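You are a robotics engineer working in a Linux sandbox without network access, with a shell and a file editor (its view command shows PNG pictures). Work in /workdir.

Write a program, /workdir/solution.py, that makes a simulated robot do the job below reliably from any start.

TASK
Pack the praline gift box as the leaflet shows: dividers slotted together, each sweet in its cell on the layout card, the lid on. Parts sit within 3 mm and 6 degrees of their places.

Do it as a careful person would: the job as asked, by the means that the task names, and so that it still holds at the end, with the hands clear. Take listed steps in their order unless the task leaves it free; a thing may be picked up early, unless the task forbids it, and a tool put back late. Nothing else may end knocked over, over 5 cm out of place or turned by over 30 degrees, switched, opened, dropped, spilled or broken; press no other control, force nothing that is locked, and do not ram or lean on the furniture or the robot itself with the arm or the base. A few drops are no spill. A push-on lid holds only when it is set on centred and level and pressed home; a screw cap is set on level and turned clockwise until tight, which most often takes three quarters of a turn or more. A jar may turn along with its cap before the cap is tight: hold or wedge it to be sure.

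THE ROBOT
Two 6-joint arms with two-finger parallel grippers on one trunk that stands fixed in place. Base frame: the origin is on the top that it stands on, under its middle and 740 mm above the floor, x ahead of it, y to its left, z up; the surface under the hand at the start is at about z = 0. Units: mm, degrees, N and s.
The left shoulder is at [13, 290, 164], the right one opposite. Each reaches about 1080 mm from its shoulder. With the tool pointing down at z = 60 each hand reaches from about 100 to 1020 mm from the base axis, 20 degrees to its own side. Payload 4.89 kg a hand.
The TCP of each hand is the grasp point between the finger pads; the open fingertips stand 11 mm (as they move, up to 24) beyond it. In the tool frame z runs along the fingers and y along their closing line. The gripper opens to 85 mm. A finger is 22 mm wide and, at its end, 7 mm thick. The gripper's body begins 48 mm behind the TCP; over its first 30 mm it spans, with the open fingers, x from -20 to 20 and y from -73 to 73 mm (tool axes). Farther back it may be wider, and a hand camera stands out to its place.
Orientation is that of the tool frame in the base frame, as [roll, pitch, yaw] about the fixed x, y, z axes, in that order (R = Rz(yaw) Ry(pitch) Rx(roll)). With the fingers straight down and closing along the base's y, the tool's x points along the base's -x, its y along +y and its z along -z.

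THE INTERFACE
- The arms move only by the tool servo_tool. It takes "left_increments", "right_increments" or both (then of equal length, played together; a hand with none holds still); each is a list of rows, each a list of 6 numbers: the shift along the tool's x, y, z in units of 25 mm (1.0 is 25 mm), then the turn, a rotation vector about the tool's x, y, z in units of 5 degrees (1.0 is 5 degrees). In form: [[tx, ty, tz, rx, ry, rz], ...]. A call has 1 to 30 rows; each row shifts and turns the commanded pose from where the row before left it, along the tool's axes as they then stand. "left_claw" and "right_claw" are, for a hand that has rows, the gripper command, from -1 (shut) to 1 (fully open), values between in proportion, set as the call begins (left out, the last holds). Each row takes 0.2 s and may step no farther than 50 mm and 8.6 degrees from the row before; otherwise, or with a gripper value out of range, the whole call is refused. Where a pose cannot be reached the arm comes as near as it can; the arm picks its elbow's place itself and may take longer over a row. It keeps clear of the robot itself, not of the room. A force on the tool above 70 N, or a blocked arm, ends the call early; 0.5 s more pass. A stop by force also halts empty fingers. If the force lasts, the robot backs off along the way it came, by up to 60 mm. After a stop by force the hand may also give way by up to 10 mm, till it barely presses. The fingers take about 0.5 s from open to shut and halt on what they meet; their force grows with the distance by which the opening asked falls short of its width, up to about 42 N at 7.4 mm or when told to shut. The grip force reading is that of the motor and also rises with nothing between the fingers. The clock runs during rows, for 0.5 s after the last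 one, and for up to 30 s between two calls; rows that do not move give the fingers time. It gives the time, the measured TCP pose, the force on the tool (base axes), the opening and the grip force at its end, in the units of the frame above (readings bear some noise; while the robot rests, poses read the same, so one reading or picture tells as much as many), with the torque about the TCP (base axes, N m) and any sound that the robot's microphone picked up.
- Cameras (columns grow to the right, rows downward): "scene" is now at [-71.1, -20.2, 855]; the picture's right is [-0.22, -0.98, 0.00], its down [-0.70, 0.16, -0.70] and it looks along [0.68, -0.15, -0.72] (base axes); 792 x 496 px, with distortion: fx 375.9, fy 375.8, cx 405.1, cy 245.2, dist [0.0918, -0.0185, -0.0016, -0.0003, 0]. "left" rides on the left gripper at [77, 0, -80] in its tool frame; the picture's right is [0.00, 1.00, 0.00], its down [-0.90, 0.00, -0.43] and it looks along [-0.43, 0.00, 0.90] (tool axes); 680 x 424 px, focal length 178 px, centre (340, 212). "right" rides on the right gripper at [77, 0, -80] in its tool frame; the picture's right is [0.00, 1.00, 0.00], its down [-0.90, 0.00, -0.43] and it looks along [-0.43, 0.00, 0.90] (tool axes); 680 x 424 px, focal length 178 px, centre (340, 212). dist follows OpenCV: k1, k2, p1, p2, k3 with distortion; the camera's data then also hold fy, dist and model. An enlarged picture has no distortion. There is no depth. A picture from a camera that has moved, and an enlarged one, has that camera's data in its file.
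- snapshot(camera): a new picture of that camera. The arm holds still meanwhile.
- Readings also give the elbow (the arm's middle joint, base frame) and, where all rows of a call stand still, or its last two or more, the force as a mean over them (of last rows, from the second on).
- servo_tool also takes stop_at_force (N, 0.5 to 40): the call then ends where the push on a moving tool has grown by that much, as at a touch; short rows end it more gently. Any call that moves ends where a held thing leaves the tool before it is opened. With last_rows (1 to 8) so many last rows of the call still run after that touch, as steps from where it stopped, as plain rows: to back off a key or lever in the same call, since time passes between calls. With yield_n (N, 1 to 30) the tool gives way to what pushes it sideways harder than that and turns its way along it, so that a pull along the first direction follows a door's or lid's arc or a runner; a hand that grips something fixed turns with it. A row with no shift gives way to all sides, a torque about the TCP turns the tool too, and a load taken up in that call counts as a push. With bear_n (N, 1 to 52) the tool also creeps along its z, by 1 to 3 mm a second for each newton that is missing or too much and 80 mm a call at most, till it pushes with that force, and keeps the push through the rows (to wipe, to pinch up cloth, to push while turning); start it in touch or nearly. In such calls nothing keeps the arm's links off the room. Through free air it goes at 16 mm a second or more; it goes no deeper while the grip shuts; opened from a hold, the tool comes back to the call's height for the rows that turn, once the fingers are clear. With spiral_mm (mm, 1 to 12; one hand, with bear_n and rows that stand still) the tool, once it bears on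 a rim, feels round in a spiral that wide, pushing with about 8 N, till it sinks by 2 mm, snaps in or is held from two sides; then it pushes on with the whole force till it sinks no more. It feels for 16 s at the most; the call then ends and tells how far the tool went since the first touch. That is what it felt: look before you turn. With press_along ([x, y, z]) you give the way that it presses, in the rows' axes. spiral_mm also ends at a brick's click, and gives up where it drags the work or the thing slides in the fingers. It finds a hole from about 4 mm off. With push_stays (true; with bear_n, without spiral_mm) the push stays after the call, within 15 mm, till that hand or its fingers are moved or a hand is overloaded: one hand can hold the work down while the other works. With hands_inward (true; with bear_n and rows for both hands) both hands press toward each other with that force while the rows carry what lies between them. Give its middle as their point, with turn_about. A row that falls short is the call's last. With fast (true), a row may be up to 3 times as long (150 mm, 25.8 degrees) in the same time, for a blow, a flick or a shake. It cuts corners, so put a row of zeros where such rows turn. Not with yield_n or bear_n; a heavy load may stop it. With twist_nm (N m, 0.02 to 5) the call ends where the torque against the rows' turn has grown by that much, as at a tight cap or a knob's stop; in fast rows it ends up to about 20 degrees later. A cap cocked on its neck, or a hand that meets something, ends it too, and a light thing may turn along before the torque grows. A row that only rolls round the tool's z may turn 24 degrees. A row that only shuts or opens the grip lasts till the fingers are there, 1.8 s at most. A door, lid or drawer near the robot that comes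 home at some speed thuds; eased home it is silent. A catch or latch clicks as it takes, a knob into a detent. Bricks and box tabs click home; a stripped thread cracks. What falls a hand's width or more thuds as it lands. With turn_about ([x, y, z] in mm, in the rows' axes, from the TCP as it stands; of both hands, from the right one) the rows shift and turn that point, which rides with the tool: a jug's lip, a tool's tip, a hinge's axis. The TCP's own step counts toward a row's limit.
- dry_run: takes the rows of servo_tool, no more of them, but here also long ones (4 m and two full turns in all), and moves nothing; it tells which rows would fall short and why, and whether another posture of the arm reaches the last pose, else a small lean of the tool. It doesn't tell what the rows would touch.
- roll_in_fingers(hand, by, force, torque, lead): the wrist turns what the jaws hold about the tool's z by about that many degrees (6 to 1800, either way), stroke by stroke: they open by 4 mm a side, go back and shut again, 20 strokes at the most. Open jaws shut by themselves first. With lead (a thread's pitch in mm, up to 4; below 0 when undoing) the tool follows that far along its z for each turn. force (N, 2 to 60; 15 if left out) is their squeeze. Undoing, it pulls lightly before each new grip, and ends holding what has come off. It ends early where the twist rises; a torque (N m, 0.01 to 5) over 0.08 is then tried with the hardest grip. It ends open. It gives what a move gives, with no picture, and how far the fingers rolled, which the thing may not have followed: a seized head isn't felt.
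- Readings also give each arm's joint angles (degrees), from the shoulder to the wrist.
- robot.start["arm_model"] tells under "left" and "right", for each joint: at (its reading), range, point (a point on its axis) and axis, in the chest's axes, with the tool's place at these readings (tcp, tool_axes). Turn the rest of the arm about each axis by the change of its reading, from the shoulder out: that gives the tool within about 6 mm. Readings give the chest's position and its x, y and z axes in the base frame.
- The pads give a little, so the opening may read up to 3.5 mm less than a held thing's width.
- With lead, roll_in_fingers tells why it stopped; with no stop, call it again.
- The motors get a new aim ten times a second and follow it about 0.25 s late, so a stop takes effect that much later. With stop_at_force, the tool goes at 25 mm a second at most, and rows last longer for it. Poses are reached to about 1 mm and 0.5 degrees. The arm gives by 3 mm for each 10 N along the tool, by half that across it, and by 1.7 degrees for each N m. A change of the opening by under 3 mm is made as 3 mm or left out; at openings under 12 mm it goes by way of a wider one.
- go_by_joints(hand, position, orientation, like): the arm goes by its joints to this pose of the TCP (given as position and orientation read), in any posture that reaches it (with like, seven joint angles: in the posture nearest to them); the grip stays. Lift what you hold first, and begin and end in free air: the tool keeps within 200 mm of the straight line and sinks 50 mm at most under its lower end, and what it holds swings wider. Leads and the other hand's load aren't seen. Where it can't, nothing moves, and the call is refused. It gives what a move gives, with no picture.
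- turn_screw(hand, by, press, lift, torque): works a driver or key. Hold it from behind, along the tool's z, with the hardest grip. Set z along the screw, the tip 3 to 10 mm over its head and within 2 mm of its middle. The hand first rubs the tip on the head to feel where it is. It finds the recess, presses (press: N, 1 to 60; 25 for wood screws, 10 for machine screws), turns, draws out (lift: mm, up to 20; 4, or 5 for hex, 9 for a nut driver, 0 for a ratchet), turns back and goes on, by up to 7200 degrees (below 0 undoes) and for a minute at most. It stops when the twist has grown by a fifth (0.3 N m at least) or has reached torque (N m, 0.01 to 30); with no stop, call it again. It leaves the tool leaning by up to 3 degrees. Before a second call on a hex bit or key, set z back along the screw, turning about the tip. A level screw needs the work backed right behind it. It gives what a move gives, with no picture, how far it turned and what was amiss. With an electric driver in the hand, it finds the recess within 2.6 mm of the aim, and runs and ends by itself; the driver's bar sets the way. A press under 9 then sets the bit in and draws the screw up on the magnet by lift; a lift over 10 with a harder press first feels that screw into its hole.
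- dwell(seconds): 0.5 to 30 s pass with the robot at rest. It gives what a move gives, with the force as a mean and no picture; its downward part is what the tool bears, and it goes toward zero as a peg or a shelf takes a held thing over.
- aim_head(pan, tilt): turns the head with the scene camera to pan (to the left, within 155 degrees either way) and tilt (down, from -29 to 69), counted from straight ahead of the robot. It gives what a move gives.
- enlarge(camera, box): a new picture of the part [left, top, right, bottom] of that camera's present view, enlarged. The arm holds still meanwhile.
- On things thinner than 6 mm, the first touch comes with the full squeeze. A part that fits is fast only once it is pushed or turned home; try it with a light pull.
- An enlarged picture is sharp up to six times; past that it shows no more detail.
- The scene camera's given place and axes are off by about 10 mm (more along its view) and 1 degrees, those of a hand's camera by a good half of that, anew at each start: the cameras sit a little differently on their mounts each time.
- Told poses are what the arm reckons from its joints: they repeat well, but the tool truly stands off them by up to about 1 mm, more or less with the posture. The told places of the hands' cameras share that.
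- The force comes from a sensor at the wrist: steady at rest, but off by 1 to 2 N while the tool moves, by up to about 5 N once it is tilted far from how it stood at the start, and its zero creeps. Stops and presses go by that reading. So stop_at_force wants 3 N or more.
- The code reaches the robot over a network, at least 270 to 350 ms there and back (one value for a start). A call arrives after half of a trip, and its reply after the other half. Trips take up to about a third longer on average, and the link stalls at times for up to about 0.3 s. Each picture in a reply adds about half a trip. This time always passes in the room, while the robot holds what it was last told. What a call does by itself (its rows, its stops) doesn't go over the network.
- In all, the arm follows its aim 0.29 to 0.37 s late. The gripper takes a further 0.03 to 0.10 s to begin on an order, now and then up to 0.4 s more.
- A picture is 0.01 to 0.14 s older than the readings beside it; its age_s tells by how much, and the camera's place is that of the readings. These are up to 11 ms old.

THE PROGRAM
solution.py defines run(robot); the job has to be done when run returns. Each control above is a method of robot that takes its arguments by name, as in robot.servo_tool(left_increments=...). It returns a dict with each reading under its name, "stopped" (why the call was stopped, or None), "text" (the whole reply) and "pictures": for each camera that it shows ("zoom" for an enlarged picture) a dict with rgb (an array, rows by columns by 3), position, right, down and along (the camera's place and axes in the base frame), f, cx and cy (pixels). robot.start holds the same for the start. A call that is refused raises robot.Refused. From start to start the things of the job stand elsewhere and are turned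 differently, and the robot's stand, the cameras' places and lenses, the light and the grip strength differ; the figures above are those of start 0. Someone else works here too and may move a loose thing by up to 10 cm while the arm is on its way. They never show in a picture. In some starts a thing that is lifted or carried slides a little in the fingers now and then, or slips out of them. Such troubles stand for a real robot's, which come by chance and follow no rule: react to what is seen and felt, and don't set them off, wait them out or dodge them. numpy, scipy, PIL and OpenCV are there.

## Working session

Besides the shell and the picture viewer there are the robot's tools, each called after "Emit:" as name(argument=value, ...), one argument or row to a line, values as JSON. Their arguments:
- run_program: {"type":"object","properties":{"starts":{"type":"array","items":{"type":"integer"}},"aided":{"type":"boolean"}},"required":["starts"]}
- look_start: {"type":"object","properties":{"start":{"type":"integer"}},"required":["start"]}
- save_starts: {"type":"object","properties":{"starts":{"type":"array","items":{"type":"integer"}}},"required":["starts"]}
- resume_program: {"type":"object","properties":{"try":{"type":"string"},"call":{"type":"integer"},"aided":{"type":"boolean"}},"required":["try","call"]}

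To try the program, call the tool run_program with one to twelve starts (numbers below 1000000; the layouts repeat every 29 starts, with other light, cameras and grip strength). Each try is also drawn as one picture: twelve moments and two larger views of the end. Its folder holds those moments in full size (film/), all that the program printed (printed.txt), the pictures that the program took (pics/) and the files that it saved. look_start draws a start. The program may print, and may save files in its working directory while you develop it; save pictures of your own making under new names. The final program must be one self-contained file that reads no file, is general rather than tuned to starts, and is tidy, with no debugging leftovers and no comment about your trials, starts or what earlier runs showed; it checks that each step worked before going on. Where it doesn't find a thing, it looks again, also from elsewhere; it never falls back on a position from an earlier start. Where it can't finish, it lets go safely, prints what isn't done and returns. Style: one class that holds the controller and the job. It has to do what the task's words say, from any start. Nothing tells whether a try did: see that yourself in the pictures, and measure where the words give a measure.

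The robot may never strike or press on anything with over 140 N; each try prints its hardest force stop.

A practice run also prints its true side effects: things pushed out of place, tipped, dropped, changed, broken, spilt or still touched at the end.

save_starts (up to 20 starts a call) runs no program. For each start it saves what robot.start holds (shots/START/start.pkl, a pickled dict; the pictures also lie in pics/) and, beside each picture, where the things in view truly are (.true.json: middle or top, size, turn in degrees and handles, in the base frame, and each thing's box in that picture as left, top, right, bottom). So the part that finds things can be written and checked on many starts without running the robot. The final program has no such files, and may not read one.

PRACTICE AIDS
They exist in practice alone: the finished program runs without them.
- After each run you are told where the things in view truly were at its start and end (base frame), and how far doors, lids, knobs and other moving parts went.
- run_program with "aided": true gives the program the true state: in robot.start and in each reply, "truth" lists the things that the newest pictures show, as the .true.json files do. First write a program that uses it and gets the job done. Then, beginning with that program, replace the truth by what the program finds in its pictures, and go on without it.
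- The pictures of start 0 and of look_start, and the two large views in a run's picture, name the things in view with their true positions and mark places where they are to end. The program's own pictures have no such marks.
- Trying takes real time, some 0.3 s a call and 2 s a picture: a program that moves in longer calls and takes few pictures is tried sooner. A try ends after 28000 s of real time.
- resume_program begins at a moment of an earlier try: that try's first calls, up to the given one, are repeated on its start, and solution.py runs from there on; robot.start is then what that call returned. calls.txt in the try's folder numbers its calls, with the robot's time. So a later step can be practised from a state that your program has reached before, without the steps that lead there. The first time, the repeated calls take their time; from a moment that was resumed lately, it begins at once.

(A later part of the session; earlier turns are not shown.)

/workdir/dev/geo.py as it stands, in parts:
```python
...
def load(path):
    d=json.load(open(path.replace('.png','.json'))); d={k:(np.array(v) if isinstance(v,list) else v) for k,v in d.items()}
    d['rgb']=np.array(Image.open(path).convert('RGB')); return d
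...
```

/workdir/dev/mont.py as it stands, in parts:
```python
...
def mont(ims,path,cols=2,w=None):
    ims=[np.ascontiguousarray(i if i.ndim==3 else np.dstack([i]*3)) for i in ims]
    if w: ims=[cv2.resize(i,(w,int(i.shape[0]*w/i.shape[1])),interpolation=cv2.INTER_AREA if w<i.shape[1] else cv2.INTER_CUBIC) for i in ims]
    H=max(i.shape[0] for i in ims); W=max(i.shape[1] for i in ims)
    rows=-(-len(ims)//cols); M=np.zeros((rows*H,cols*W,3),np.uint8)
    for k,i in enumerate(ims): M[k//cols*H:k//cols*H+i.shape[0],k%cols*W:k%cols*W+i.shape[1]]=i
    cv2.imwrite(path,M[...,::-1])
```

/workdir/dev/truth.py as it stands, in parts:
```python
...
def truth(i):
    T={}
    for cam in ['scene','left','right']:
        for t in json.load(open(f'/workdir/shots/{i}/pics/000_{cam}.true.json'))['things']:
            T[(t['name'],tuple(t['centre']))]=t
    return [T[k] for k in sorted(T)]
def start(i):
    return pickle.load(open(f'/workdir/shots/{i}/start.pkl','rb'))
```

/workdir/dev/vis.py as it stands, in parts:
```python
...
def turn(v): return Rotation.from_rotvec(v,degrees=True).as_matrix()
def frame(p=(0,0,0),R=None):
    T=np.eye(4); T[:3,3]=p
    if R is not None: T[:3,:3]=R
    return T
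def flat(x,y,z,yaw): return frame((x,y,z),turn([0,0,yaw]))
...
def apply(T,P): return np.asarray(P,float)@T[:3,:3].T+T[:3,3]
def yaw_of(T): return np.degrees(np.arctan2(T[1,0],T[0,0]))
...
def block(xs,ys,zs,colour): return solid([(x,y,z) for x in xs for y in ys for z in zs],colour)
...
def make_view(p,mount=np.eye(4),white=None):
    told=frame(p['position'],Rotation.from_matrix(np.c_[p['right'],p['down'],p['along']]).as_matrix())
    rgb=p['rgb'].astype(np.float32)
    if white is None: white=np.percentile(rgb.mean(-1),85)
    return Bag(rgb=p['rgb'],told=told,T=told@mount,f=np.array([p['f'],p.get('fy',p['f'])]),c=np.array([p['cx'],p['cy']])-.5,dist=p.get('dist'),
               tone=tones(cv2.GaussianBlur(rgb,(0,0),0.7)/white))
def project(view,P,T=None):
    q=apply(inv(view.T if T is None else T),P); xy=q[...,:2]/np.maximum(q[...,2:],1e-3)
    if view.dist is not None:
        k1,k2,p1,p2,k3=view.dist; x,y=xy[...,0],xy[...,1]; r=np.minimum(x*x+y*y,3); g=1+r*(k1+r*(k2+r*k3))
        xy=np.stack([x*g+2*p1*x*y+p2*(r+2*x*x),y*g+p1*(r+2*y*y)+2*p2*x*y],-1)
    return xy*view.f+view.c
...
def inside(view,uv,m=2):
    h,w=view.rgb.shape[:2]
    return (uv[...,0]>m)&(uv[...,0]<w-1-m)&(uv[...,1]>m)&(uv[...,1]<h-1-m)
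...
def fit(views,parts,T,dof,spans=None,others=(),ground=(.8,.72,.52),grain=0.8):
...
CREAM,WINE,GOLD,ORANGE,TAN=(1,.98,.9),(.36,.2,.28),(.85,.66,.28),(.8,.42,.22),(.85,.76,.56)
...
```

```bash
cd /workdir && cat dev/vis.py && cat dev/t2.py && cat dev/geo.py dev/truth.py dev/mont.py
```

```text
import numpy as np, cv2
from types import SimpleNamespace as Bag
from scipy.spatial import ConvexHull
from scipy.spatial.transform import Rotation
np.set_printoptions(precision=2, suppress=True, linewidth=200)
UP=np.array([0.,0.,1.])
def turn(v): return Rotation.from_rotvec(v,degrees=True).as_matrix()
def frame(p=(0,0,0),R=None):
    T=np.eye(4); T[:3,3]=p
    if R is not None: T[:3,:3]=R
    return T
def flat(x,y,z,yaw): return frame((x,y,z),turn([0,0,yaw]))
def twist(d): return frame(d[:3],turn(d[3:]))
def apply(T,P): return np.asarray(P,float)@T[:3,:3].T+T[:3,3]
def yaw_of(T): return np.degrees(np.arctan2(T[1,0],T[0,0]))
inv=np.linalg.inv
def unit(v): return v/np.maximum(np.linalg.norm(v,axis=-1,keepdims=True),1e-9)
def solid(points,colour):
    hull=ConvexHull(points); P=hull.points
    planes,which=np.unique(hull.equations.round(5),axis=0,return_inverse=True)
    edges,sides=[],[]
    for i,(tri,near) in enumerate(zip(hull.simplices,hull.neighbors)):
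        for k,j in enumerate(near):
            if i<j and planes[which[i],:3]@planes[which[j],:3]<0.9999:
                edges.append(P[np.delete(tri,k)]); sides.append((which[i],which[j]))
    return Bag(points=P,planes=planes,edges=np.array(edges),sides=np.array(sides),colour=colour)
def block(xs,ys,zs,colour): return solid([(x,y,z) for x in xs for y in ys for z in zs],colour)
def lathe(profile,colour,n=24):
    a=np.arange(n)*2*np.pi/n
    return solid(np.vstack([np.c_[r*np.cos(a),r*np.sin(a),np.full(n,z)] for r,z in profile]),colour)
def tones(rgb):
    rgb=np.asarray(rgb,np.float32); s=rgb.mean(-1)+0.06
    return np.stack([s-0.06,0.6*(rgb[...,0]-rgb[...,1])/s,0.6*((rgb[...,0]+rgb[...,1])/2-rgb[...,2])/s],-1)
def make_view(p,mount=np.eye(4),white=None):
    told=frame(p['position'],Rotation.from_matrix(np.c_[p['right'],p['down'],p['along']]).as_matrix())
    rgb=p['rgb'].astype(np.float32)
    if white is None: white=np.percentile(rgb.mean(-1),85)
    return Bag(rgb=p['rgb'],told=told,T=told@mount,f=np.array([p['f'],p.get('fy',p['f'])]),c=np.array([p['cx'],p['cy']])-.5,dist=p.get('dist'),
               tone=tones(cv2.GaussianBlur(rgb,(0,0),0.7)/white))
def project(view,P,T=None):
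    q=apply(inv(view.T if T is None else T),P); xy=q[...,:2]/np.maximum(q[...,2:],1e-3)
    if view.dist is not None:
        k1,k2,p1,p2,k3=view.dist; x,y=xy[...,0],xy[...,1]; r=np.minimum(x*x+y*y,3); g=1+r*(k1+r*(k2+r*k3))
        xy=np.stack([x*g+2*p1*x*y+p2*(r+2*x*x),y*g+p1*(r+2*y*y)+2*p2*x*y],-1)
    return xy*view.f+view.c
def sample(img,uv):
    uv=np.asarray(uv,np.float32); m=uv.reshape(-1,uv.shape[-2],2)
    return cv2.remap(img,m,None,cv2.INTER_LINEAR,borderMode=cv2.BORDER_REPLICATE).reshape(uv.shape[:-1]+img.shape[2:])
def inside(view,uv,m=2):
    h,w=view.rgb.shape[:2]
    return (uv[...,0]>m)&(uv[...,0]<w-1-m)&(uv[...,1]>m)&(uv[...,1]<h-1-m)
def cast(eye,rays,bodies,ground):
    """Depth and shaded colour that each ray meets."""
    depth=np.full(len(rays),np.inf); colour=np.tile(np.array(ground,float),(len(rays),1))
    for parts,T in bodies:
        o,d=apply(inv(T),eye),rays@T[:3,:3]
        for part in parts:
            rate=d@part.planes[:,:3].T; rate[np.abs(rate)<1e-9]=1e-9
            t=-(part.planes[:,:3]@o+part.planes[:,3])/rate
            enter=np.where(rate<0,t,-np.inf); face=enter.argmax(1); near=enter.max(1)
            hit=(near<np.where(rate>0,t,np.inf).min(1))&(near>0)&(near<depth)
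            depth[hit]=near[hit]
            colour[hit]=np.nan if part.colour is None else np.outer(0.62+0.38*(part.planes[face[hit],:3]@T[2,:3]),part.colour)
    return depth,colour
def contour(view,parts,T,others,ground,spacing=2.):
    eye=view.T[:3,3]; o=apply(inv(T),eye); pts,dirs=[],[]
    for part in parts:
        front=(part.planes[:,:3]@o+part.planes[:,3]>0)[part.sides]
        n=part.planes[part.sides,:3]; sharp=(n[:,0]*n[:,1]).sum(1)<0.75
        for a,b in part.edges[(front[:,0]!=front[:,1])|(front.all(1)&sharp)]:
            L=np.linalg.norm(b-a); k=int(np.clip(round(L/spacing),1,40))
            pts.append(a+(np.arange(k)[:,None]+.5)/k*(b-a)); dirs.append(np.tile((b-a)/L,(k,1)))
    pts,dirs=np.vstack(pts),np.vstack(dirs); P,D=apply(T,pts),dirs@T[:3,:3].T
    side=unit(np.cross(P-eye,D))*0.25; bodies=[(parts,T)]+list(others)
    (d1,c1),(d2,c2)=(cast(eye,P+s*side-eye,bodies,ground) for s in(1,-1))
    uv=project(view,P); along=project(view,P+0.1*D)-uv; length=np.linalg.norm(along,axis=1)
    normal=unit(along[:,::-1]*[1,-1]); across=((project(view,P+side)-uv)*normal).sum(1)
    normal*=np.sign(across)[:,None]
    contrast=tones(c1)-tones(c2)
    far=np.linalg.norm(P-eye,axis=1)
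    keep=inside(view,uv)&((1-np.minimum(d1,d2))*far<1.5)&(np.linalg.norm(contrast,axis=1)>0.08)&(length>0.1*np.abs(across))
    return Bag(view=view,pts=pts[keep],uv=uv[keep],normal=normal[keep],contrast=unit(contrast[keep]),px=np.abs(across[keep])/0.25)
def responses(c,reach,steps):
    off=np.linspace(-reach,reach,steps)[None]*c.px[:,None]
    gap=np.maximum(0.8,(off[:,1]-off[:,0]))[:,None,None]
    at=c.uv[:,None]+off[...,None]*c.normal[:,None]; n=c.normal[:,None]; t=n[...,::-1]*[1,-1]*np.minimum(0.5*c.px,2.5)[:,None,None]
    g=sum(sample(c.view.tone,at+k*t+gap*n)-sample(c.view.tone,at+k*t-gap*n) for k in(-1,0,1))/3
    return off,(g*c.contrast[:,None]).sum(-1)*inside(c.view,at)
def slopes(c,T,moves):
    base=project(c.view,apply(T,c.pts))
    return np.stack([((project(c.view,apply(T@twist(0.01*m),c.pts))-base)*c.normal).sum(1)/0.01/c.px for m in moves],1)
def vote(c,T,moves,spans,grain):
    J=slopes(c,T,moves); step=grain/np.maximum(np.percentile(np.abs(J),90,axis=0),0.05)
    axes=[np.linspace(-s,s,2*int(np.ceil(s/k))+1) for s,k in zip(spans,step)]
    grid=np.stack(np.meshgrid(*axes),-1).reshape(-1,len(axes)).astype(np.float32)
    reach=(np.abs(J)@spans).max()+grain; steps=2*int(reach/grain*2)+1
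    off,g=responses(c,reach,steps); g=cv2.dilate(np.tanh(g/0.12).astype(np.float32),np.ones((1,2)))
    score=np.zeros(len(grid),np.float32); k=(steps-1)/2/reach
    for j,row in zip(J.astype(np.float32)*k,g): score+=row[(grid@j+(steps+1)/2).astype(np.int32).clip(0,steps-1)]
    return T@twist(grid[score.argmax()]@moves),score.max()/len(g)
def matches(c,reach):
    off,g=responses(c,reach+0.3,41); rows=np.arange(len(g))
    peak=np.zeros_like(g); peak[:,1:-1]=g[:,1:-1]*((g[:,1:-1]>=g[:,:-2])&(g[:,1:-1]>g[:,2:]))
    k=(peak*np.exp(-0.5*(off/c.px[:,None]/reach)**2)).argmax(1).clip(1,39)
    a,b,d=g[rows,k-1],g[rows,k],g[rows,k+1]
    sub=np.clip((a-d)/np.minimum(2*(a-2*b+d),-1e-6),-.5,.5)
    c.found=c.uv+(off[rows,k]+sub*(off[:,1]-off[:,0]))[:,None]*c.normal
    c.weight=np.clip((peak[rows,k]-0.015)/0.06,0,1)
    return c
def miss(c,T,cam=None): return ((project(c.view,apply(T,c.pts),cam)-c.found)*c.normal).sum(1)/c.px
def solve(res,weight,n,scale,prior,rounds=4):
    x=np.zeros(n)
    for _ in range(rounds):
        r=res(x); J=np.stack([(res(x+0.01*e)-r)/0.01 for e in np.eye(n)],1)
        w=weight/(1+(r/scale)**2)**2
        x-=np.linalg.solve(J.T@(J*w[:,None])+np.diag(prior),J.T@(w*r)+prior*x)
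    return x
AX=np.eye(6)
def fit(views,parts,T,dof,spans=None,others=(),ground=(.8,.72,.52),grain=0.8):
    moves=AX[list(dof)]
    if spans is not None:
        T,s=vote(contour(views[0],parts,T,others,ground,4.),T,moves[:len(spans)],np.array(spans,float),grain)
    for reach in (1.2,0.8,0.5):
        cs=[matches(contour(v,parts,T,others,ground),reach) for v in views]
        w=np.concatenate([c.weight for c in cs])
        res=lambda x:np.concatenate([miss(c,T@twist(x@moves)) for c in cs])
        x=solve(res,w,len(moves),reach*0.7,np.full(len(moves),0.01)); r=res(x); T=T@twist(x@moves)
    return Bag(T=T,support=np.mean((w>0.3)*(np.abs(r)<0.4)),rms=np.sqrt(np.average(np.minimum(r,0.4)**2,weights=w)),cs=cs)
def draw(c,T=None,img=None,z=1):
    img=cv2.resize(c.view.rgb,None,fx=z,fy=z,interpolation=cv2.INTER_CUBIC) if img is None else img
    uv=c.uv if T is None else project(c.view,apply(T,c.pts))
    ok=(np.abs(miss(c,T))<0.4)&(c.weight>.3) if T is not None else np.ones(len(uv),bool)
    for p,o in zip((uv+.5)*z-.5,ok): cv2.circle(img,tuple((p*16).round().astype(int)),12,(0,255,0) if o else (255,0,0),-1,cv2.LINE_AA,4)
    return img
CREAM,WINE,GOLD,ORANGE,TAN=(1,.98,.9),(.36,.2,.28),(.85,.66,.28),(.8,.42,.22),(.85,.76,.56)
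def box_parts(a=62,b=59,w=3,top=18,fl=3,pa=69,pb=66,gt=17,gu=3.5,gg=1.4,gw=3,v1=18,v2=-24):
    P=[block((-pa,pa),(-pb,pb),(0,fl),WINE),block((-a,a),(-b,b),(0,fl+.1),CREAM)]
    for s in(-1,1):
        P+=[block((-a-w,a+w),(s*b,s*(b+w)),(fl,top),CREAM),block((s*a,s*(a+w)),(-b,b),(fl,top),CREAM)]
        P+=[block((s*a,s*(a-gu)),(v+k*gg,v+k*(gg+gw)),(fl,gt),GOLD) for v in(v1,v2) for k in(-1,1)]
    return P
def mat_parts(a=112,b=100,w=10):
    return [block((-a,a),(-b,b),(0,2),ORANGE),block((w-a,a-w),(w-b,b-w),(0,2.01),TAN)]
from vis import *
from mont import *
import pickle,time
L=pickle.load(open('../runs/007_start1/log.pkl','rb'))
D=dict(a=62,b=59,w=3,top=18,fl=3,pa=69,pb=66,gt=17,gu=3.5,gg=1.4,gw=3,v1=18,v2=-24)
def parts(D):
    P=box_parts(**D); P[1].edges=P[1].edges[:0]; P[1].sides=P[1].sides[:0]
    for p in P[2:]:
        k=p.edges[:,:,2].max(1)>D['fl']+1; p.edges=p.edges[k]; p.sides=p.sides[k]
    return P
def calibrate(V,B,T,mount):
    cs=[]
    for v in V:
        v.T=v.told@mount
        f=fit([v],B,T,(0,1,2,5),(10,10,9,1.5)); f=fit([v],B,f.T,range(6)); cs+=f.cs
    w=np.concatenate([c.weight for c in cs])
    def res(x): return np.concatenate([miss(c,T@twist(x[6:]),c.view.told@mount@twist(x[:6])) for c in cs])
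    x=np.zeros(12)
    for s in (20,2,.4): x+=solve(lambda y:res(x+y),w,12,s,np.full(12,.01))
    return T@twist(x[6:]),mount@twist(x[:6]),cs
if __name__=='__main__':
    V=[make_view(l['pic']) for l in L if l['tag']=='box']
    B=parts(D)
    T,M,cs=calibrate(V,B,flat(761,-202,2,85),np.eye(4))
    T,M,cs=calibrate(V,B,T,M)
    print(T[:3,3],Rotation.from_matrix(T[:3,:3]).as_euler('xyz',degrees=True),M[:3,3],Rotation.from_matrix(M[:3,:3]).as_rotvec(degrees=True))
    for v in V:
        v.T=v.told@M; f=fit([v],B,T,range(6)); E=inv(T)@f.T
        print(E[:3,3],Rotation.from_matrix(E[:3,:3]).as_rotvec(degrees=True),round(f.support,2),round(f.rms,2))
    pickle.dump((T,M),open('cal7.pkl','wb'))
import numpy as np, cv2, json
from PIL import Image
from scipy.spatial.transform import Rotation as Rot
np.set_printoptions(precision=2, suppress=True, linewidth=200)
def load(path):
    d=json.load(open(path.replace('.png','.json'))); d={k:(np.array(v) if isinstance(v,list) else v) for k,v in d.items()}
    d['rgb']=np.array(Image.open(path).convert('RGB')); return d
def proj(p,X):
    d=X-p['position']; z=d@p['along']; x=d@p['right']/z; y=d@p['down']/z
    return np.stack([p['f']*x+p['cx'],p.get('fy',p['f'])*y+p['cy']],-1)
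def rect(p,c,yaw,z,half,s):
    u=np.arange(-half[0],half[0],1/s); v=np.arange(half[1],-half[1],-1/s)
    U,V=np.meshgrid(u,v); a=np.radians(yaw)
    X=np.stack([c[0]+U*np.cos(a)-V*np.sin(a),c[1]+U*np.sin(a)+V*np.cos(a),np.full_like(U,z)],-1)
    q=proj(p,X).astype(np.float32)-0.5
    return cv2.remap(p['rgb'],q[...,0],q[...,1],cv2.INTER_CUBIC)
def back(p,uv,z):
    uv=np.array(uv,float).reshape(-1,2)
    K=np.array([[p['f'],0,p['cx']],[0,p.get('fy',p['f']),p['cy']],[0,0,1]])
    xy=cv2.undistortPoints(uv[:,None],K,np.array(p.get('dist',np.zeros(5)),float))[:,0]
    d=xy[:,:1]*p['right']+xy[:,1:]*p['down']+p['along']
    return p['position']+d*((z-p['position'][2])/d[:,2])[:,None]
def projd(p,X):
    d=X-p['position']; z=d@p['along']; x=d@p['right']/z; y=d@p['down']/z
    if 'dist' in p:
        k1,k2,p1,p2,k3=p['dist']; r=x*x+y*y; g=1+r*(k1+r*(k2+r*k3))
        x,y=x*g+2*p1*x*y+p2*(r+2*x*x),y*g+p1*(r+2*y*y)+2*p2*x*y
    return np.stack([p['f']*x+p['cx'],p.get('fy',p['f'])*y+p['cy']],-1)
import json, pickle, numpy as np
def truth(i):
    T={}
    for cam in ['scene','left','right']:
        for t in json.load(open(f'/workdir/shots/{i}/pics/000_{cam}.true.json'))['things']:
            T[(t['name'],tuple(t['centre']))]=t
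    return [T[k] for k in sorted(T)]
def start(i):
    return pickle.load(open(f'/workdir/shots/{i}/start.pkl','rb'))
import sys, numpy as np, cv2
def mont(ims,path,cols=2,w=None):
    ims=[np.ascontiguousarray(i if i.ndim==3 else np.dstack([i]*3)) for i in ims]
    if w: ims=[cv2.resize(i,(w,int(i.shape[0]*w/i.shape[1])),interpolation=cv2.INTER_AREA if w<i.shape[1] else cv2.INTER_CUBIC) for i in ims]
    H=max(i.shape[0] for i in ims); W=max(i.shape[1] for i in ims)
    rows=-(-len(ims)//cols); M=np.zeros((rows*H,cols*W,3),np.uint8)
    for k,i in enumerate(ims): M[k//cols*H:k//cols*H+i.shape[0],k%cols*W:k%cols*W+i.shape[1]]=i
    cv2.imwrite(path,M[...,::-1])
```

```bash
cd /workdir && cat dev/t3.py dev/e3.py dev/e2.py && python3 -c "
import sys; sys.path.insert(0,'dev')
from truth import *
for t in truth(1): print(t)
print(start(1).keys())
print(start(1)['text'])
"; ls runs/007_start1 runs/007_start1/pics | head -80
```

```text
from t2 import *
T,M=pickle.load(open('cal7.pkl','rb'))
ims=[]
B=parts(D)
for l in L:
    if l['tag']=='guide':
        v=make_view(l['pic'],M); c=matches(contour(v,B,T,(),(.8,.72,.52),.5),.6); ims.append(draw(c,T))
for k,l in enumerate(L):
    if l['tag']=='rack': ims.append(l['pic']['rgb'])
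mont(ims,'a.png')
mont([l['pic']['rgb'] for l in L if l['tag']=='lid']+[l['pic']['rgb'] for l in L if l['tag']=='sweets'][:7:2],'b.png',3,520)
def run(robot):
    x=X(robot); h='right'
    p,R=x.pose(h)
    x.go(h,[p[0],p[1],340]); x.go(h,[740,-300,300],down(180)); x.go(h,[760,-200,80],down(180),claw=-1)
    p0,R0=x.pose(h); j0=np.array(x.last['right_joint angles'])
    def show(tag,r):
        x.last=r; p,R=x.pose(h)
        print(tag,R0.T@(p-p0),Rot.from_matrix(R0.T@R).as_rotvec(degrees=True),np.array(r['right_joint angles'])-j0)
    for ax,d in ((1,.25),(0,.25),(2,.25),(5,.1)):
        tot=0
        for sg,n in ((1,8),(-1,16),(1,8)):
            for k in range(n):
                row=[0.]*6; row[ax]=sg*d/(25 if ax<3 else 5); tot+=sg*d
                show(f'{ax} {tot:5.2f}',robot.servo_tool(right_increments=[row]))
CAM=np.array([77,0,-80.])
def zoombox(x,h,P,size):
    p,R=x.pose(h); q=R.T@(np.array(P,float)-p)-CAM
    r=q[1]; d=q@[-.903,0,-.429]; a=q@[-.429,0,.903]
    u,v=340+178*r/a,212+178*d/a; w=max(57,178*size/a/2); hh=w*424/680
    w=min(w,340); hh=w*424/680; u=np.clip(u,w,680-w); v=np.clip(v,hh,424-hh)
    return [int(max(0,u-w)),int(max(0,v-hh)),int(min(680,u+w)),int(min(424,v+hh))]
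def run(robot):
    x=X(robot); h='right'
    p,R=x.pose(h)
    x.go(h,[p[0],p[1],340]); x.go(h,[740,-300,300],down(180))
    c=np.array([761,-202,0.])
    for yaw,z,back,tilt in [(180,200,60,0),(180,110,70,0),(180,110,-10,0),(180,60,40,0),(90,60,40,0),(90,110,60,0),(90,110,40,25),(90,110,-20,-25),(180,110,40,0),(270,110,40,0),(270,60,40,0),(270,110,40,25)]:
        R=down(yaw,tilt); x.go(h,c+[0,0,z]-down(yaw)[:,0]*back,R)
        x.pic(h,zoombox(x,h,c+[0,0,15],260),tag='box')
    R=down(270)
    for pos in ([743,-202+10,45],[785,-202+10,45]):
        x.go(h,pos,R); x.pic(h,zoombox(x,h,[pos[0]-5,-262,18],30),tag='guide')
    x.go(h,[770,-300,120],down(180))
    for pos,yaw in (([770,-415,70],180),([830,-415,50],180),([880,-415,50],180),([750,-400,70],270),([750,-415,70],180),([750,-430,70],90)):
        x.go(h,pos,down(yaw)); x.pic(h,zoombox(x,h,[750,-415,15],300),tag='rack')
    for pos,yaw in (([790,-634,140],90),([790,-634,140],180),([790,-634,140],270),([790,-500,80],180),([700,-560,80],180)):
        x.go(h,pos,down(yaw)); x.pic(h,zoombox(x,h,[790,-634,25],260),tag='lid')
    x.go(h,[760,-400,120],down(180))
    for pos,yaw in (([780,-150,50],180),([740,-90,45],90),([740,-20,70],90),([790,20,70],180),([720,20,70],180)):
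        x.go(h,pos,down(yaw))
        for P in ([684,0,15],[684,90,15],[742,0,15],[735,70,15],[796,15,15]): x.pic(h,zoombox(x,h,P,130),tag='sweets')
    x.save()
    x.go(h,[880,-250,60],down(180),claw=-1)
    for k in range(3):
        r=robot.dwell(seconds=0.5); print('dwell',r['right_position'],r['right_orientation'],r['clock']); x.last=r
    for k in range(3):
        r=robot.servo_tool(right_increments=[[0]*6]); print('zero',r['right_position'],r['right_orientation'],r['clock']); x.last=r
    for k in range(3): x.go(h,[880,-250,60],down(180))
    for d in (0.2,0.2,0.2,0.5,-0.2,-0.2,-0.5):
        r=robot.servo_tool(right_increments=[[0,d/25,0,0,0,0]]); print(d,r['right_position'],r['clock']); x.last=r
    x.go(h,[880,-250,35])
    for f in (3,5):
        x.go(h,[880,-250,15],step=1,stop_at_force=f); print(x.last['text'][:200])
        r=robot.dwell(seconds=1); print(r['right_position'],r['right_force']); x.last=r
        x.go(h,[880,-250,32])
    x.go(h,[880,-250,32],claw=27/42.5-1,extra=3)
    x.go(h,[880,-250,15],step=1,stop_at_force=3)
    x.go(h,[880,-250,32]); x.go(h,[880,-250,32],claw=50/42.5-1,extra=3)
    x.go(h,[880,-250,12],step=1,stop_at_force=3)
    x.go(h,[880,-250,80])
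    x.save()
{'name': 'blueberry praline', 'centre': [735.0, 37.0, 15.0], 'size': [27.0, 27.0, 24.0], 'yaw': 93.0, 'tilt': 0, 'foot_top_z': [3.0, 27.0], 'box': [574, 238, 600, 254]}
{'name': 'dark praline', 'centre': [686.0, 36.0, 16.0], 'size': [27.0, 27.0, 25.0], 'yaw': 90.0, 'tilt': 0, 'foot_top_z': [3.0, 28.0], 'box': [586, 218, 614, 233]}
{'name': 'foiled praline', 'centre': [681.0, -33.0, 16.0], 'size': [27.0, 27.0, 25.0], 'yaw': 72.0, 'tilt': 0, 'foot_top_z': [3.0, 28.0], 'box': [555, 216, 580, 231]}
{'name': 'gift box', 'centre': [761.0, -202.0, 11.0], 'size': [138.0, 132.0, 18.0], 'yaw': 85.0, 'tilt': 0, 'foot_top_z': [2.0, 20.0], 'box': [434, 226, 517, 281]}
{'name': 'layout card', 'centre': [482.0, -425.0, 89.0], 'size': [220.0, 133.0, 179.0], 'yaw': 70.0, 'tilt': 0, 'foot_top_z': [0.0, 179.0], 'box': [298, 0, 599, 176]}
{'name': 'long divider', 'centre': [684.0, -415.0, 15.0], 'size': [123.0, 2.0, 20.0], 'yaw': 90.0, 'tilt': 0, 'foot_top_z': [5.0, 25.0], 'box': [348, 226, 411, 231]}
{'name': 'long divider', 'centre': [728.0, -415.0, 15.0], 'size': [123.0, 2.0, 20.0], 'yaw': 90.0, 'tilt': 0, 'foot_top_z': [5.0, 25.0], 'box': [348, 244, 408, 250]}
{'name': 'marzipan bar', 'centre': [796.0, 15.0, 15.0], 'size': [100.0, 20.0, 24.0], 'yaw': 98.0, 'tilt': 0, 'foot_top_z': [3.0, 27.0], 'box': [534, 259, 592, 277]}
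{'name': 'pistachio praline', 'centre': [733.0, 92.0, 15.0], 'size': [27.0, 27.0, 24.0], 'yaw': 105.0, 'tilt': 0, 'foot_top_z': [3.0, 27.0], 'box': [599, 237, 628, 253]}
{'name': 'praline leaflet', 'centre': [530.0, -67.0, 133.0], 'size': [420.0, 193.0, 265.0], 'yaw': 91.0, 'tilt': 0, 'foot_top_z': [0.0, 265.0], 'box': [451, 74, 680, 200]}
{'name': 'raspberry praline', 'centre': [682.0, 98.0, 16.0], 'size': [27.0, 27.0, 25.0], 'yaw': 89.0, 'tilt': 0, 'foot_top_z': [3.0, 28.0], 'box': [616, 216, 645, 231]}
{'name': 'ribboned lid', 'centre': [790.0, -634.0, 26.0], 'size': [137.0, 131.0, 51.0], 'yaw': 85.0, 'tilt': 0, 'foot_top_z': [0.0, 51.0], 'box': [238, 241, 309, 299]}
{'name': 'short divider', 'centre': [772.0, -415.0, 15.0], 'size': [90.0, 2.0, 20.0], 'yaw': 90.0, 'tilt': 0, 'foot_top_z': [5.0, 25.0], 'box': [355, 261, 397, 266]}
{'name': 'short divider', 'centre': [816.0, -415.0, 15.0], 'size': [90.0, 2.0, 20.0], 'yaw': 90.0, 'tilt': 0, 'foot_top_z': [5.0, 25.0], 'box': [355, 276, 395, 281]}
{'name': 'white praline', 'centre': [748.0, -18.0, 15.0], 'size': [23.0, 23.0, 24.0], 'yaw': 90.0, 'tilt': 0, 'foot_top_z': [3.0, 27.0], 'box': [547, 244, 572, 258]}
dict_keys(['stopped', 'text', 'clock', 'left_position', 'left_orientation', 'left_force', 'left_torque', 'left_finger_gap', 'left_grip_force', 'left_joint angles', 'left_elbow', 'right_position', 'right_orientation', 'right_force', 'right_torque', 'right_finger_gap', 'right_grip_force', 'right_joint angles', 'right_elbow', 'chest position', 'chest axes', 'pictures', 'arm_model'])
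clock: 0.0
left_position: [473.0, 40.8, 302.2]
left_orientation: [-180.0, 0.0, -180.0]
left_force: [0.0, 0.0, 0.0]
left_torque: [0.0, 0.0, 0.0]
left_finger_gap: 85.2
left_grip_force: 0.1
left_joint angles: [28.7, 7.3, 0.0, 88.7, 96.0, 90.0, 28.7]
left_elbow: [104.2, 387.9, 585.9]
right_position: [582.1, -493.2, 253.5]
right_orientation: [180.0, 0.0, -180.0]
right_force: [0.0, 0.0, 0.0]
right_torque: [0.0, 0.0, 0.0]
right_finger_gap: 85.2
right_grip_force: 0.1
right_joint angles: [-22.7, 3.9, 0.0, 99.7, 103.7, 90.0, -22.7]
right_elbow: [89.0, -425.1, 588.0]
chest position: [0.0, 0.2, 164.0]
chest axes: [[1.0, 0.0, 0.0], [0.0, 1.0, 0.0], [0.0, 0.0, 1.0]]
runs/007_start1:
calls.txt
film
film.png
log.pkl
pics
printed.txt
solution.py

runs/007_start1/pics:
000_left.json
000_left.png
000_right.json
000_right.png
000_scene.json
000_scene.png
006_zoom.json
006_zoom.png
009_zoom.json
009_zoom.png
013_zoom.json
013_zoom.png
017_zoom.json
017_zoom.png
021_zoom.json
021_zoom.png
024_zoom.json
024_zoom.png
028_zoom.json
028_zoom.png
032_zoom.json
032_zoom.png
036_zoom.json
036_zoom.png
040_zoom.json
040_zoom.png
043_zoom.json
043_zoom.png
047_zoom.json
047_zoom.png
050_zoom.json
050_zoom.png
054_zoom.json
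054_zoom.png
059_zoom.json
059_zoom.png
063_zoom.json
063_zoom.png
066_zoom.json
066_zoom.png
070_zoom.json
070_zoom.png
074_zoom.json
074_zoom.png
078_zoom.json
078_zoom.png
082_zoom.json
082_zoom.png
086_zoom.json
086_zoom.png
090_zoom.json
090_zoom.png
093_zoom.json
093_zoom.png
097_zoom.json
097_zoom.png
102_zoom.json
102_zoom.png
104_zoom.json
104_zoom.png
107_zoom.json
107_zoom.png
109_zoom.json
109_zoom.png
111_zoom.json
111_zoom.png
115_zoom.json
115_zoom.png
117_zoom.json
117_zoom.png
```

Emit:
look_start(
  start=1,
)

```text
clock: 0.0
left_position: [473.0, 40.8, 302.2]
left_orientation: [-180.0, 0.0, -180.0]
left_force: [0.0, 0.0, 0.0]
left_torque: [0.0, 0.0, 0.0]
left_finger_gap: 85.2
left_grip_force: 0.1
left_joint angles: [28.7, 7.3, 0.0, 88.7, 96.0, 90.0, 28.7]
left_elbow: [104.2, 387.9, 585.9]
right_position: [582.1, -493.2, 253.5]
right_orientation: [180.0, 0.0, -180.0]
right_force: [0.0, 0.0, 0.0]
right_torque: [0.0, 0.0, 0.0]
right_finger_gap: 85.2
right_grip_force: 0.1
right_joint angles: [-22.7, 3.9, 0.0, 99.7, 103.7, 90.0, -22.7]
right_elbow: [89.0, -425.1, 588.0]
chest position: [0.0, 0.2, 164.0]
chest axes: [[1.0, 0.0, 0.0], [0.0, 1.0, 0.0], [0.0, 0.0, 1.0]]
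pictures: runs/010_start1/pics/000_scene.png, runs/010_start1/pics/000_right.png, runs/010_start1/pics/000_left.png
```

View /workdir/runs/010_start1/pics/000_scene.png

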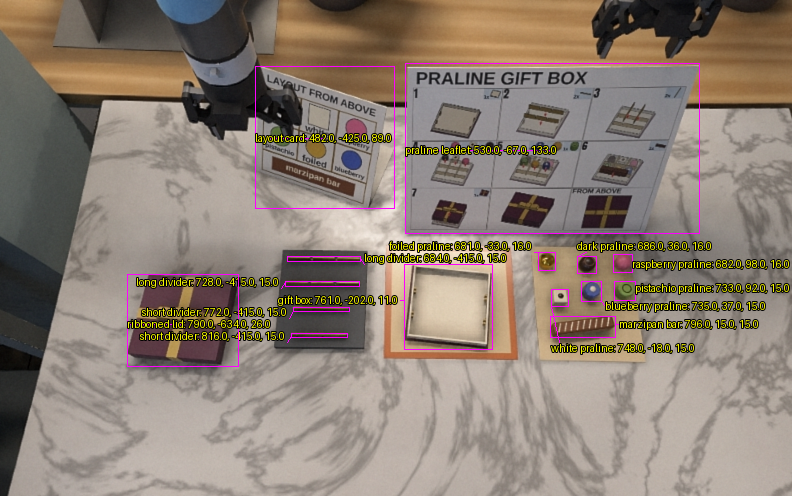

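View /workdir/dev/a.png

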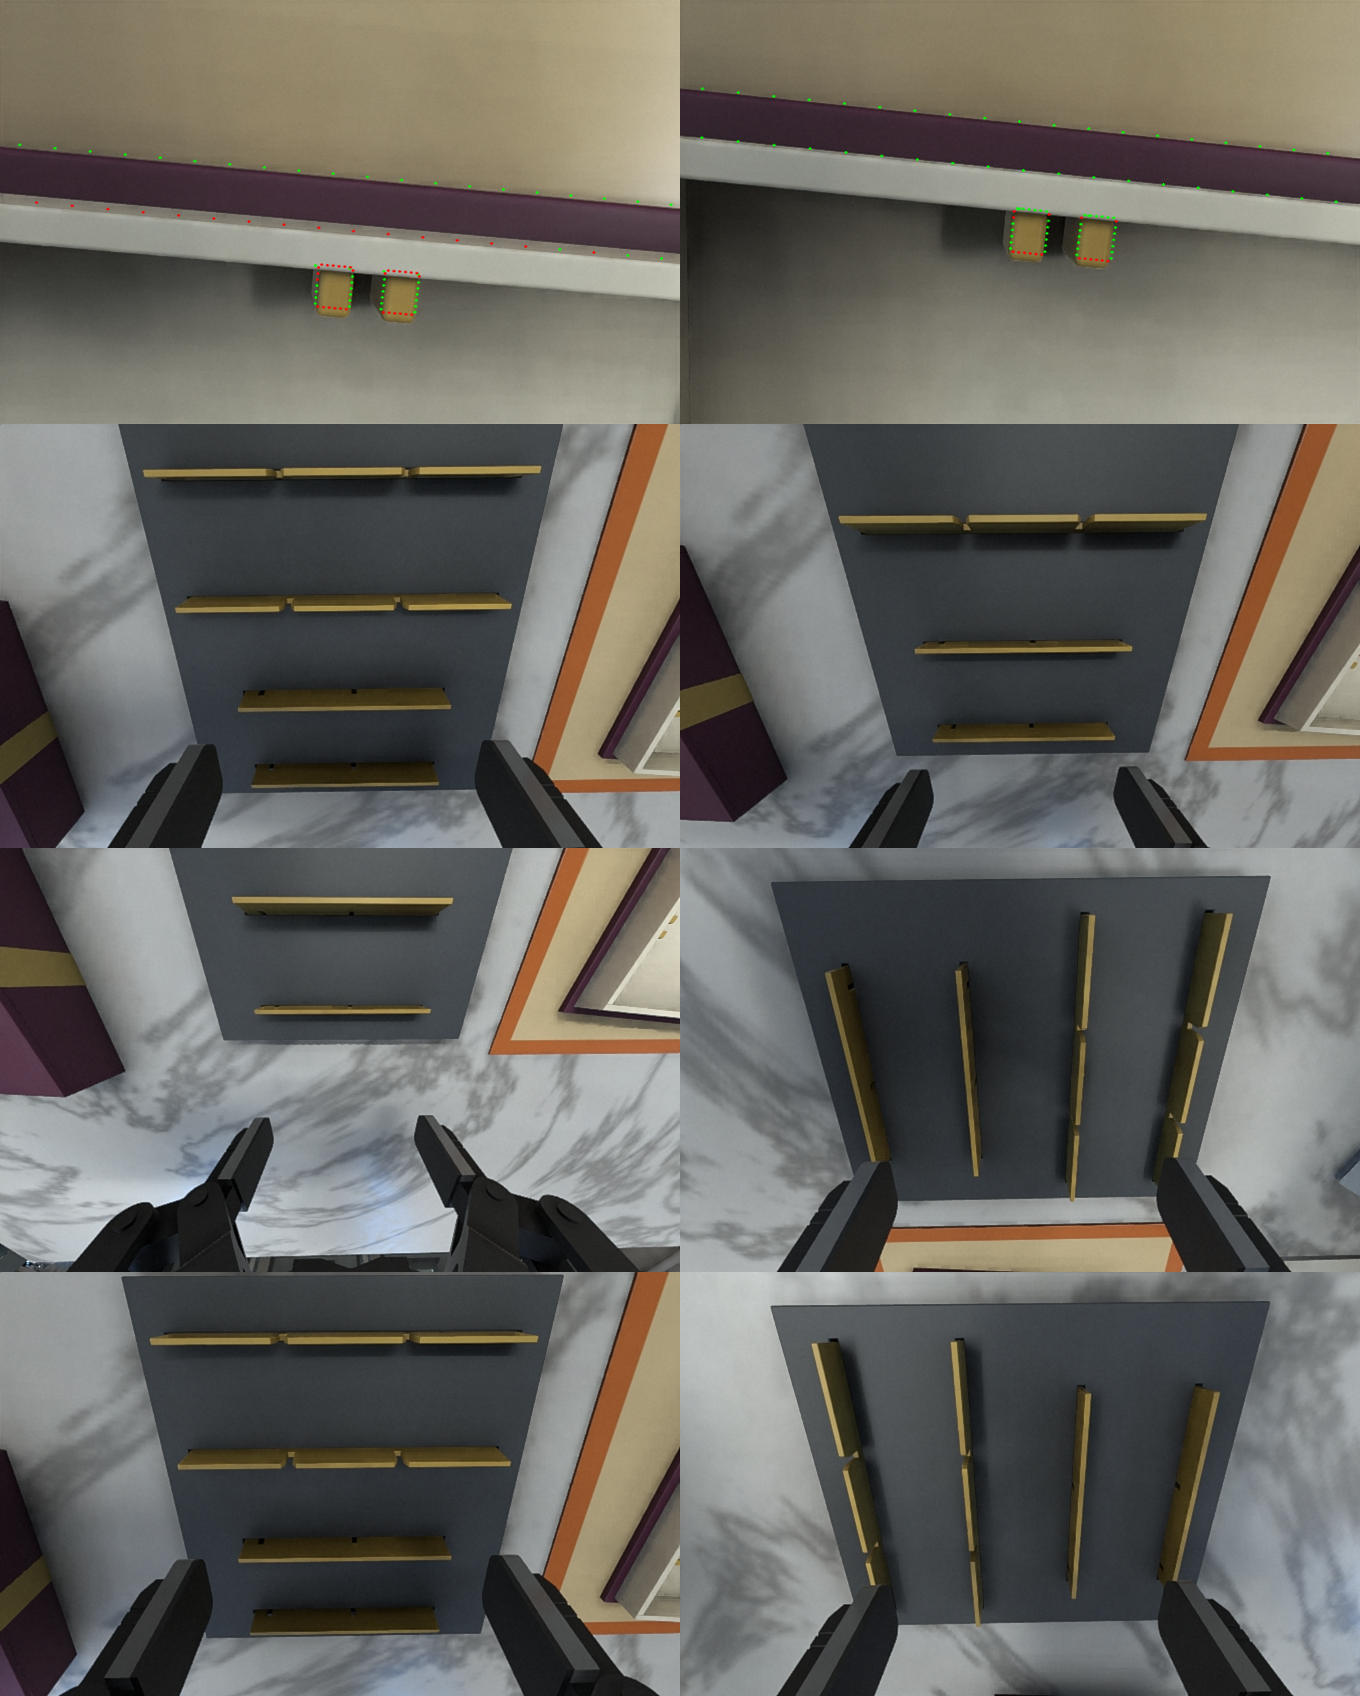

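View /workdir/dev/b.png

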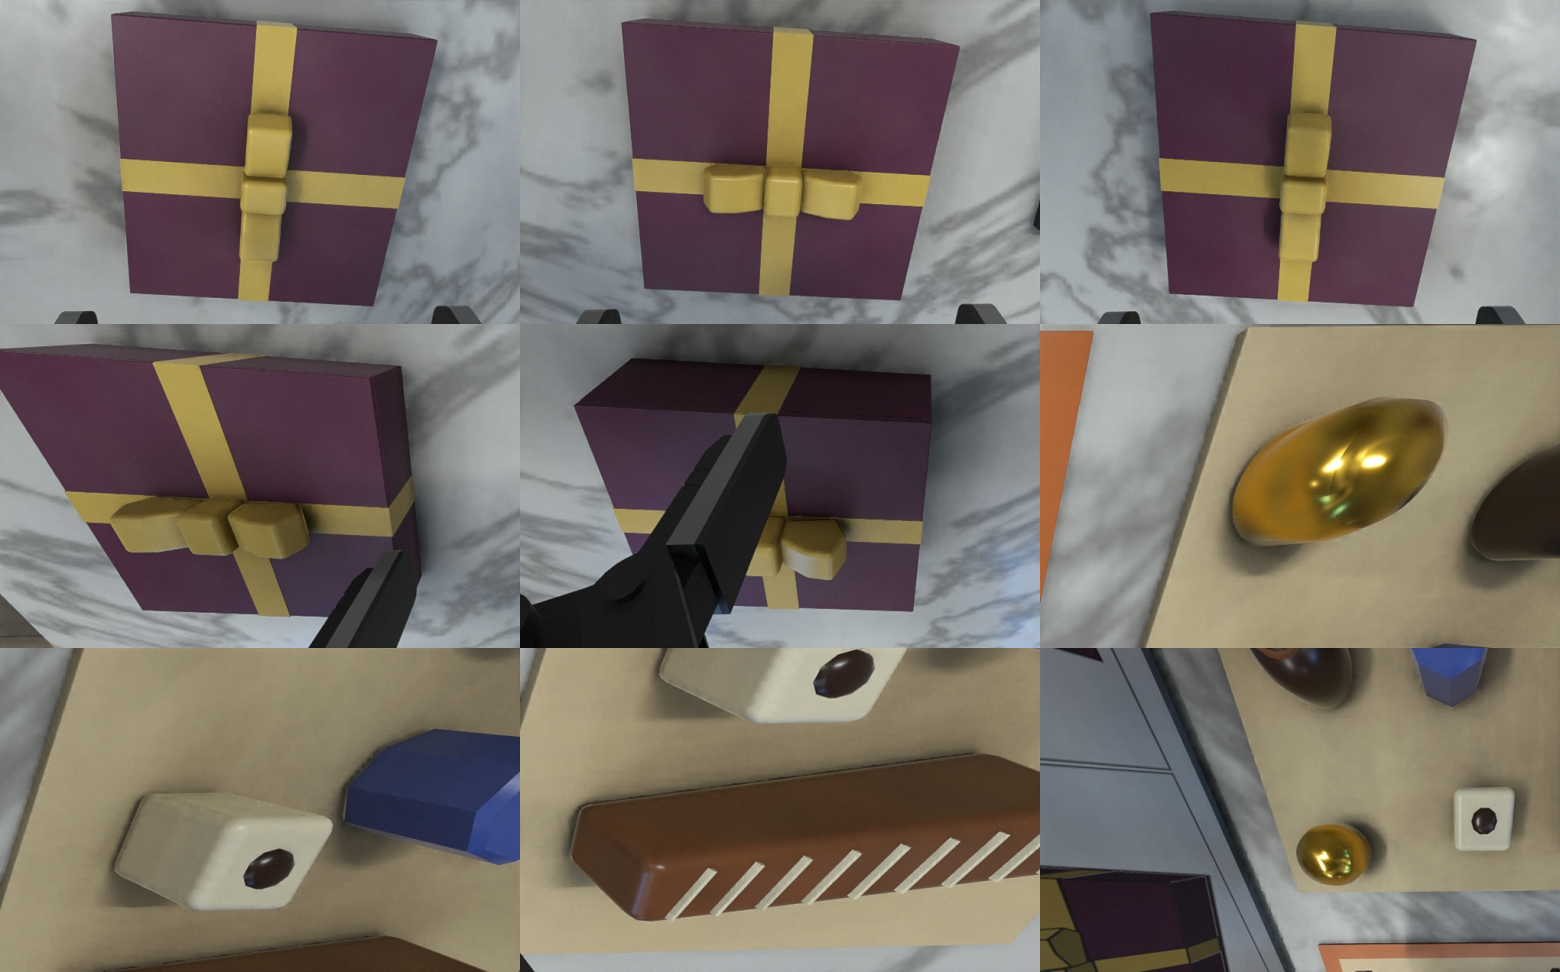

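```bash
cd /workdir/dev && cat > rectv.py <<'EOF'
from vis import *
def rectv(v,T,xr,yr,s,grid=5):
    xs=np.arange(xr[0],xr[1],1/s); ys=np.arange(yr[1],yr[0],-1/s)
    X,Y=np.meshgrid(xs,ys); P=apply(T,np.stack([X,Y,0*X],-1))
    im=cv2.remap(v.rgb,project(v,P).astype(np.float32),None,cv2.INTER_CUBIC)
    im=np.clip(im*1.0,0,255).astype(np.uint8)
    if grid:
        for x in np.arange(np.ceil(xr[0]/grid)*grid,xr[1],grid):
            for y in np.arange(np.ceil(yr[0]/grid)*grid,yr[1],grid):
                cv2.circle(im,(int(round((x-xr[0])*s)),int(round((yr[1]-y)*s))),1,(255,0,0) if x==0 or y==0 else (0,255,255),-1)
    return im
def side(p,yaw): return flat(*p,yaw)@frame(R=turn([90,0,0]))
EOF
cat > t4.py <<'EOF'
from t2 import *
from rectv import *
T,M=pickle.load(open('cal7.pkl','rb'))
print(T[:3,3],yaw_of(T))
V=[make_view(l['pic'],M) for l in L if l['tag']=='rack']
DG=(.2,.23,.27)
def divider(L,th=1,h=20): return [block((-L/2,L/2),(-th,th),(0,h),GOLD)]
for x,Ld in ((684,123),(728,123),(772,90),(816,90)):
    Td=flat(x,-415,5,90)
    P=divider(Ld); k=P[0].edges[:,:,2].max(1)>15; P[0].edges=P[0].edges[k]; P[0].sides=P[0].sides[k]
    rack=([block((-75,75),(-90,90),(0,12),DG)],flat(750,-415,0,90))
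    f=fit([v for v in V if inside(v,project(v,Td[:3,3]))],P,Td,(0,1,2,3,4,5),None,[rack],DG)
    print(f.T[:3,3],Rotation.from_matrix(f.T[:3,:3]).as_euler('xyz',degrees=True),f.support,f.rms)
ims=[rectv(V[0],side((773,-415,0),90)@frame((0,0,2)),(-50,50),(5,30),12),rectv(V[2],side((817,-415,0),90),(-50,50),(5,30),12),rectv(V[1],side((729,-415,0),90),(-65,35),(5,30),12),rectv(V[3],side((685,-415,0),90),(-65,35),(5,30),12),
 rectv(V[4],flat(728,-415,25,90),(-65,35),(-12,12),12),rectv(V[1],flat(772,-415,25,90),(-50,50),(-12,12),12)]
mont(ims,'a.png',1)
EOF
python3 t4.py
```

```text
[ 760.4  -201.54    1.21] 84.66710219608208
[ 682.91 -415.      4.81] [ 2.39  0.07 90.13] 0.8277777777777777 0.1521718480944813
[ 727.7  -414.85    4.55] [-0.18 -0.02 90.15] 0.9293598233995585 0.18482205091002973
[ 771.92 -414.72    4.35] [-0.64 -0.02 90.13] 0.9725274725274725 0.16454310554287135
[ 816.95 -414.55    4.04] [-3.25 -0.05 90.13] 0.9157509157509157 0.17005460186211108
```

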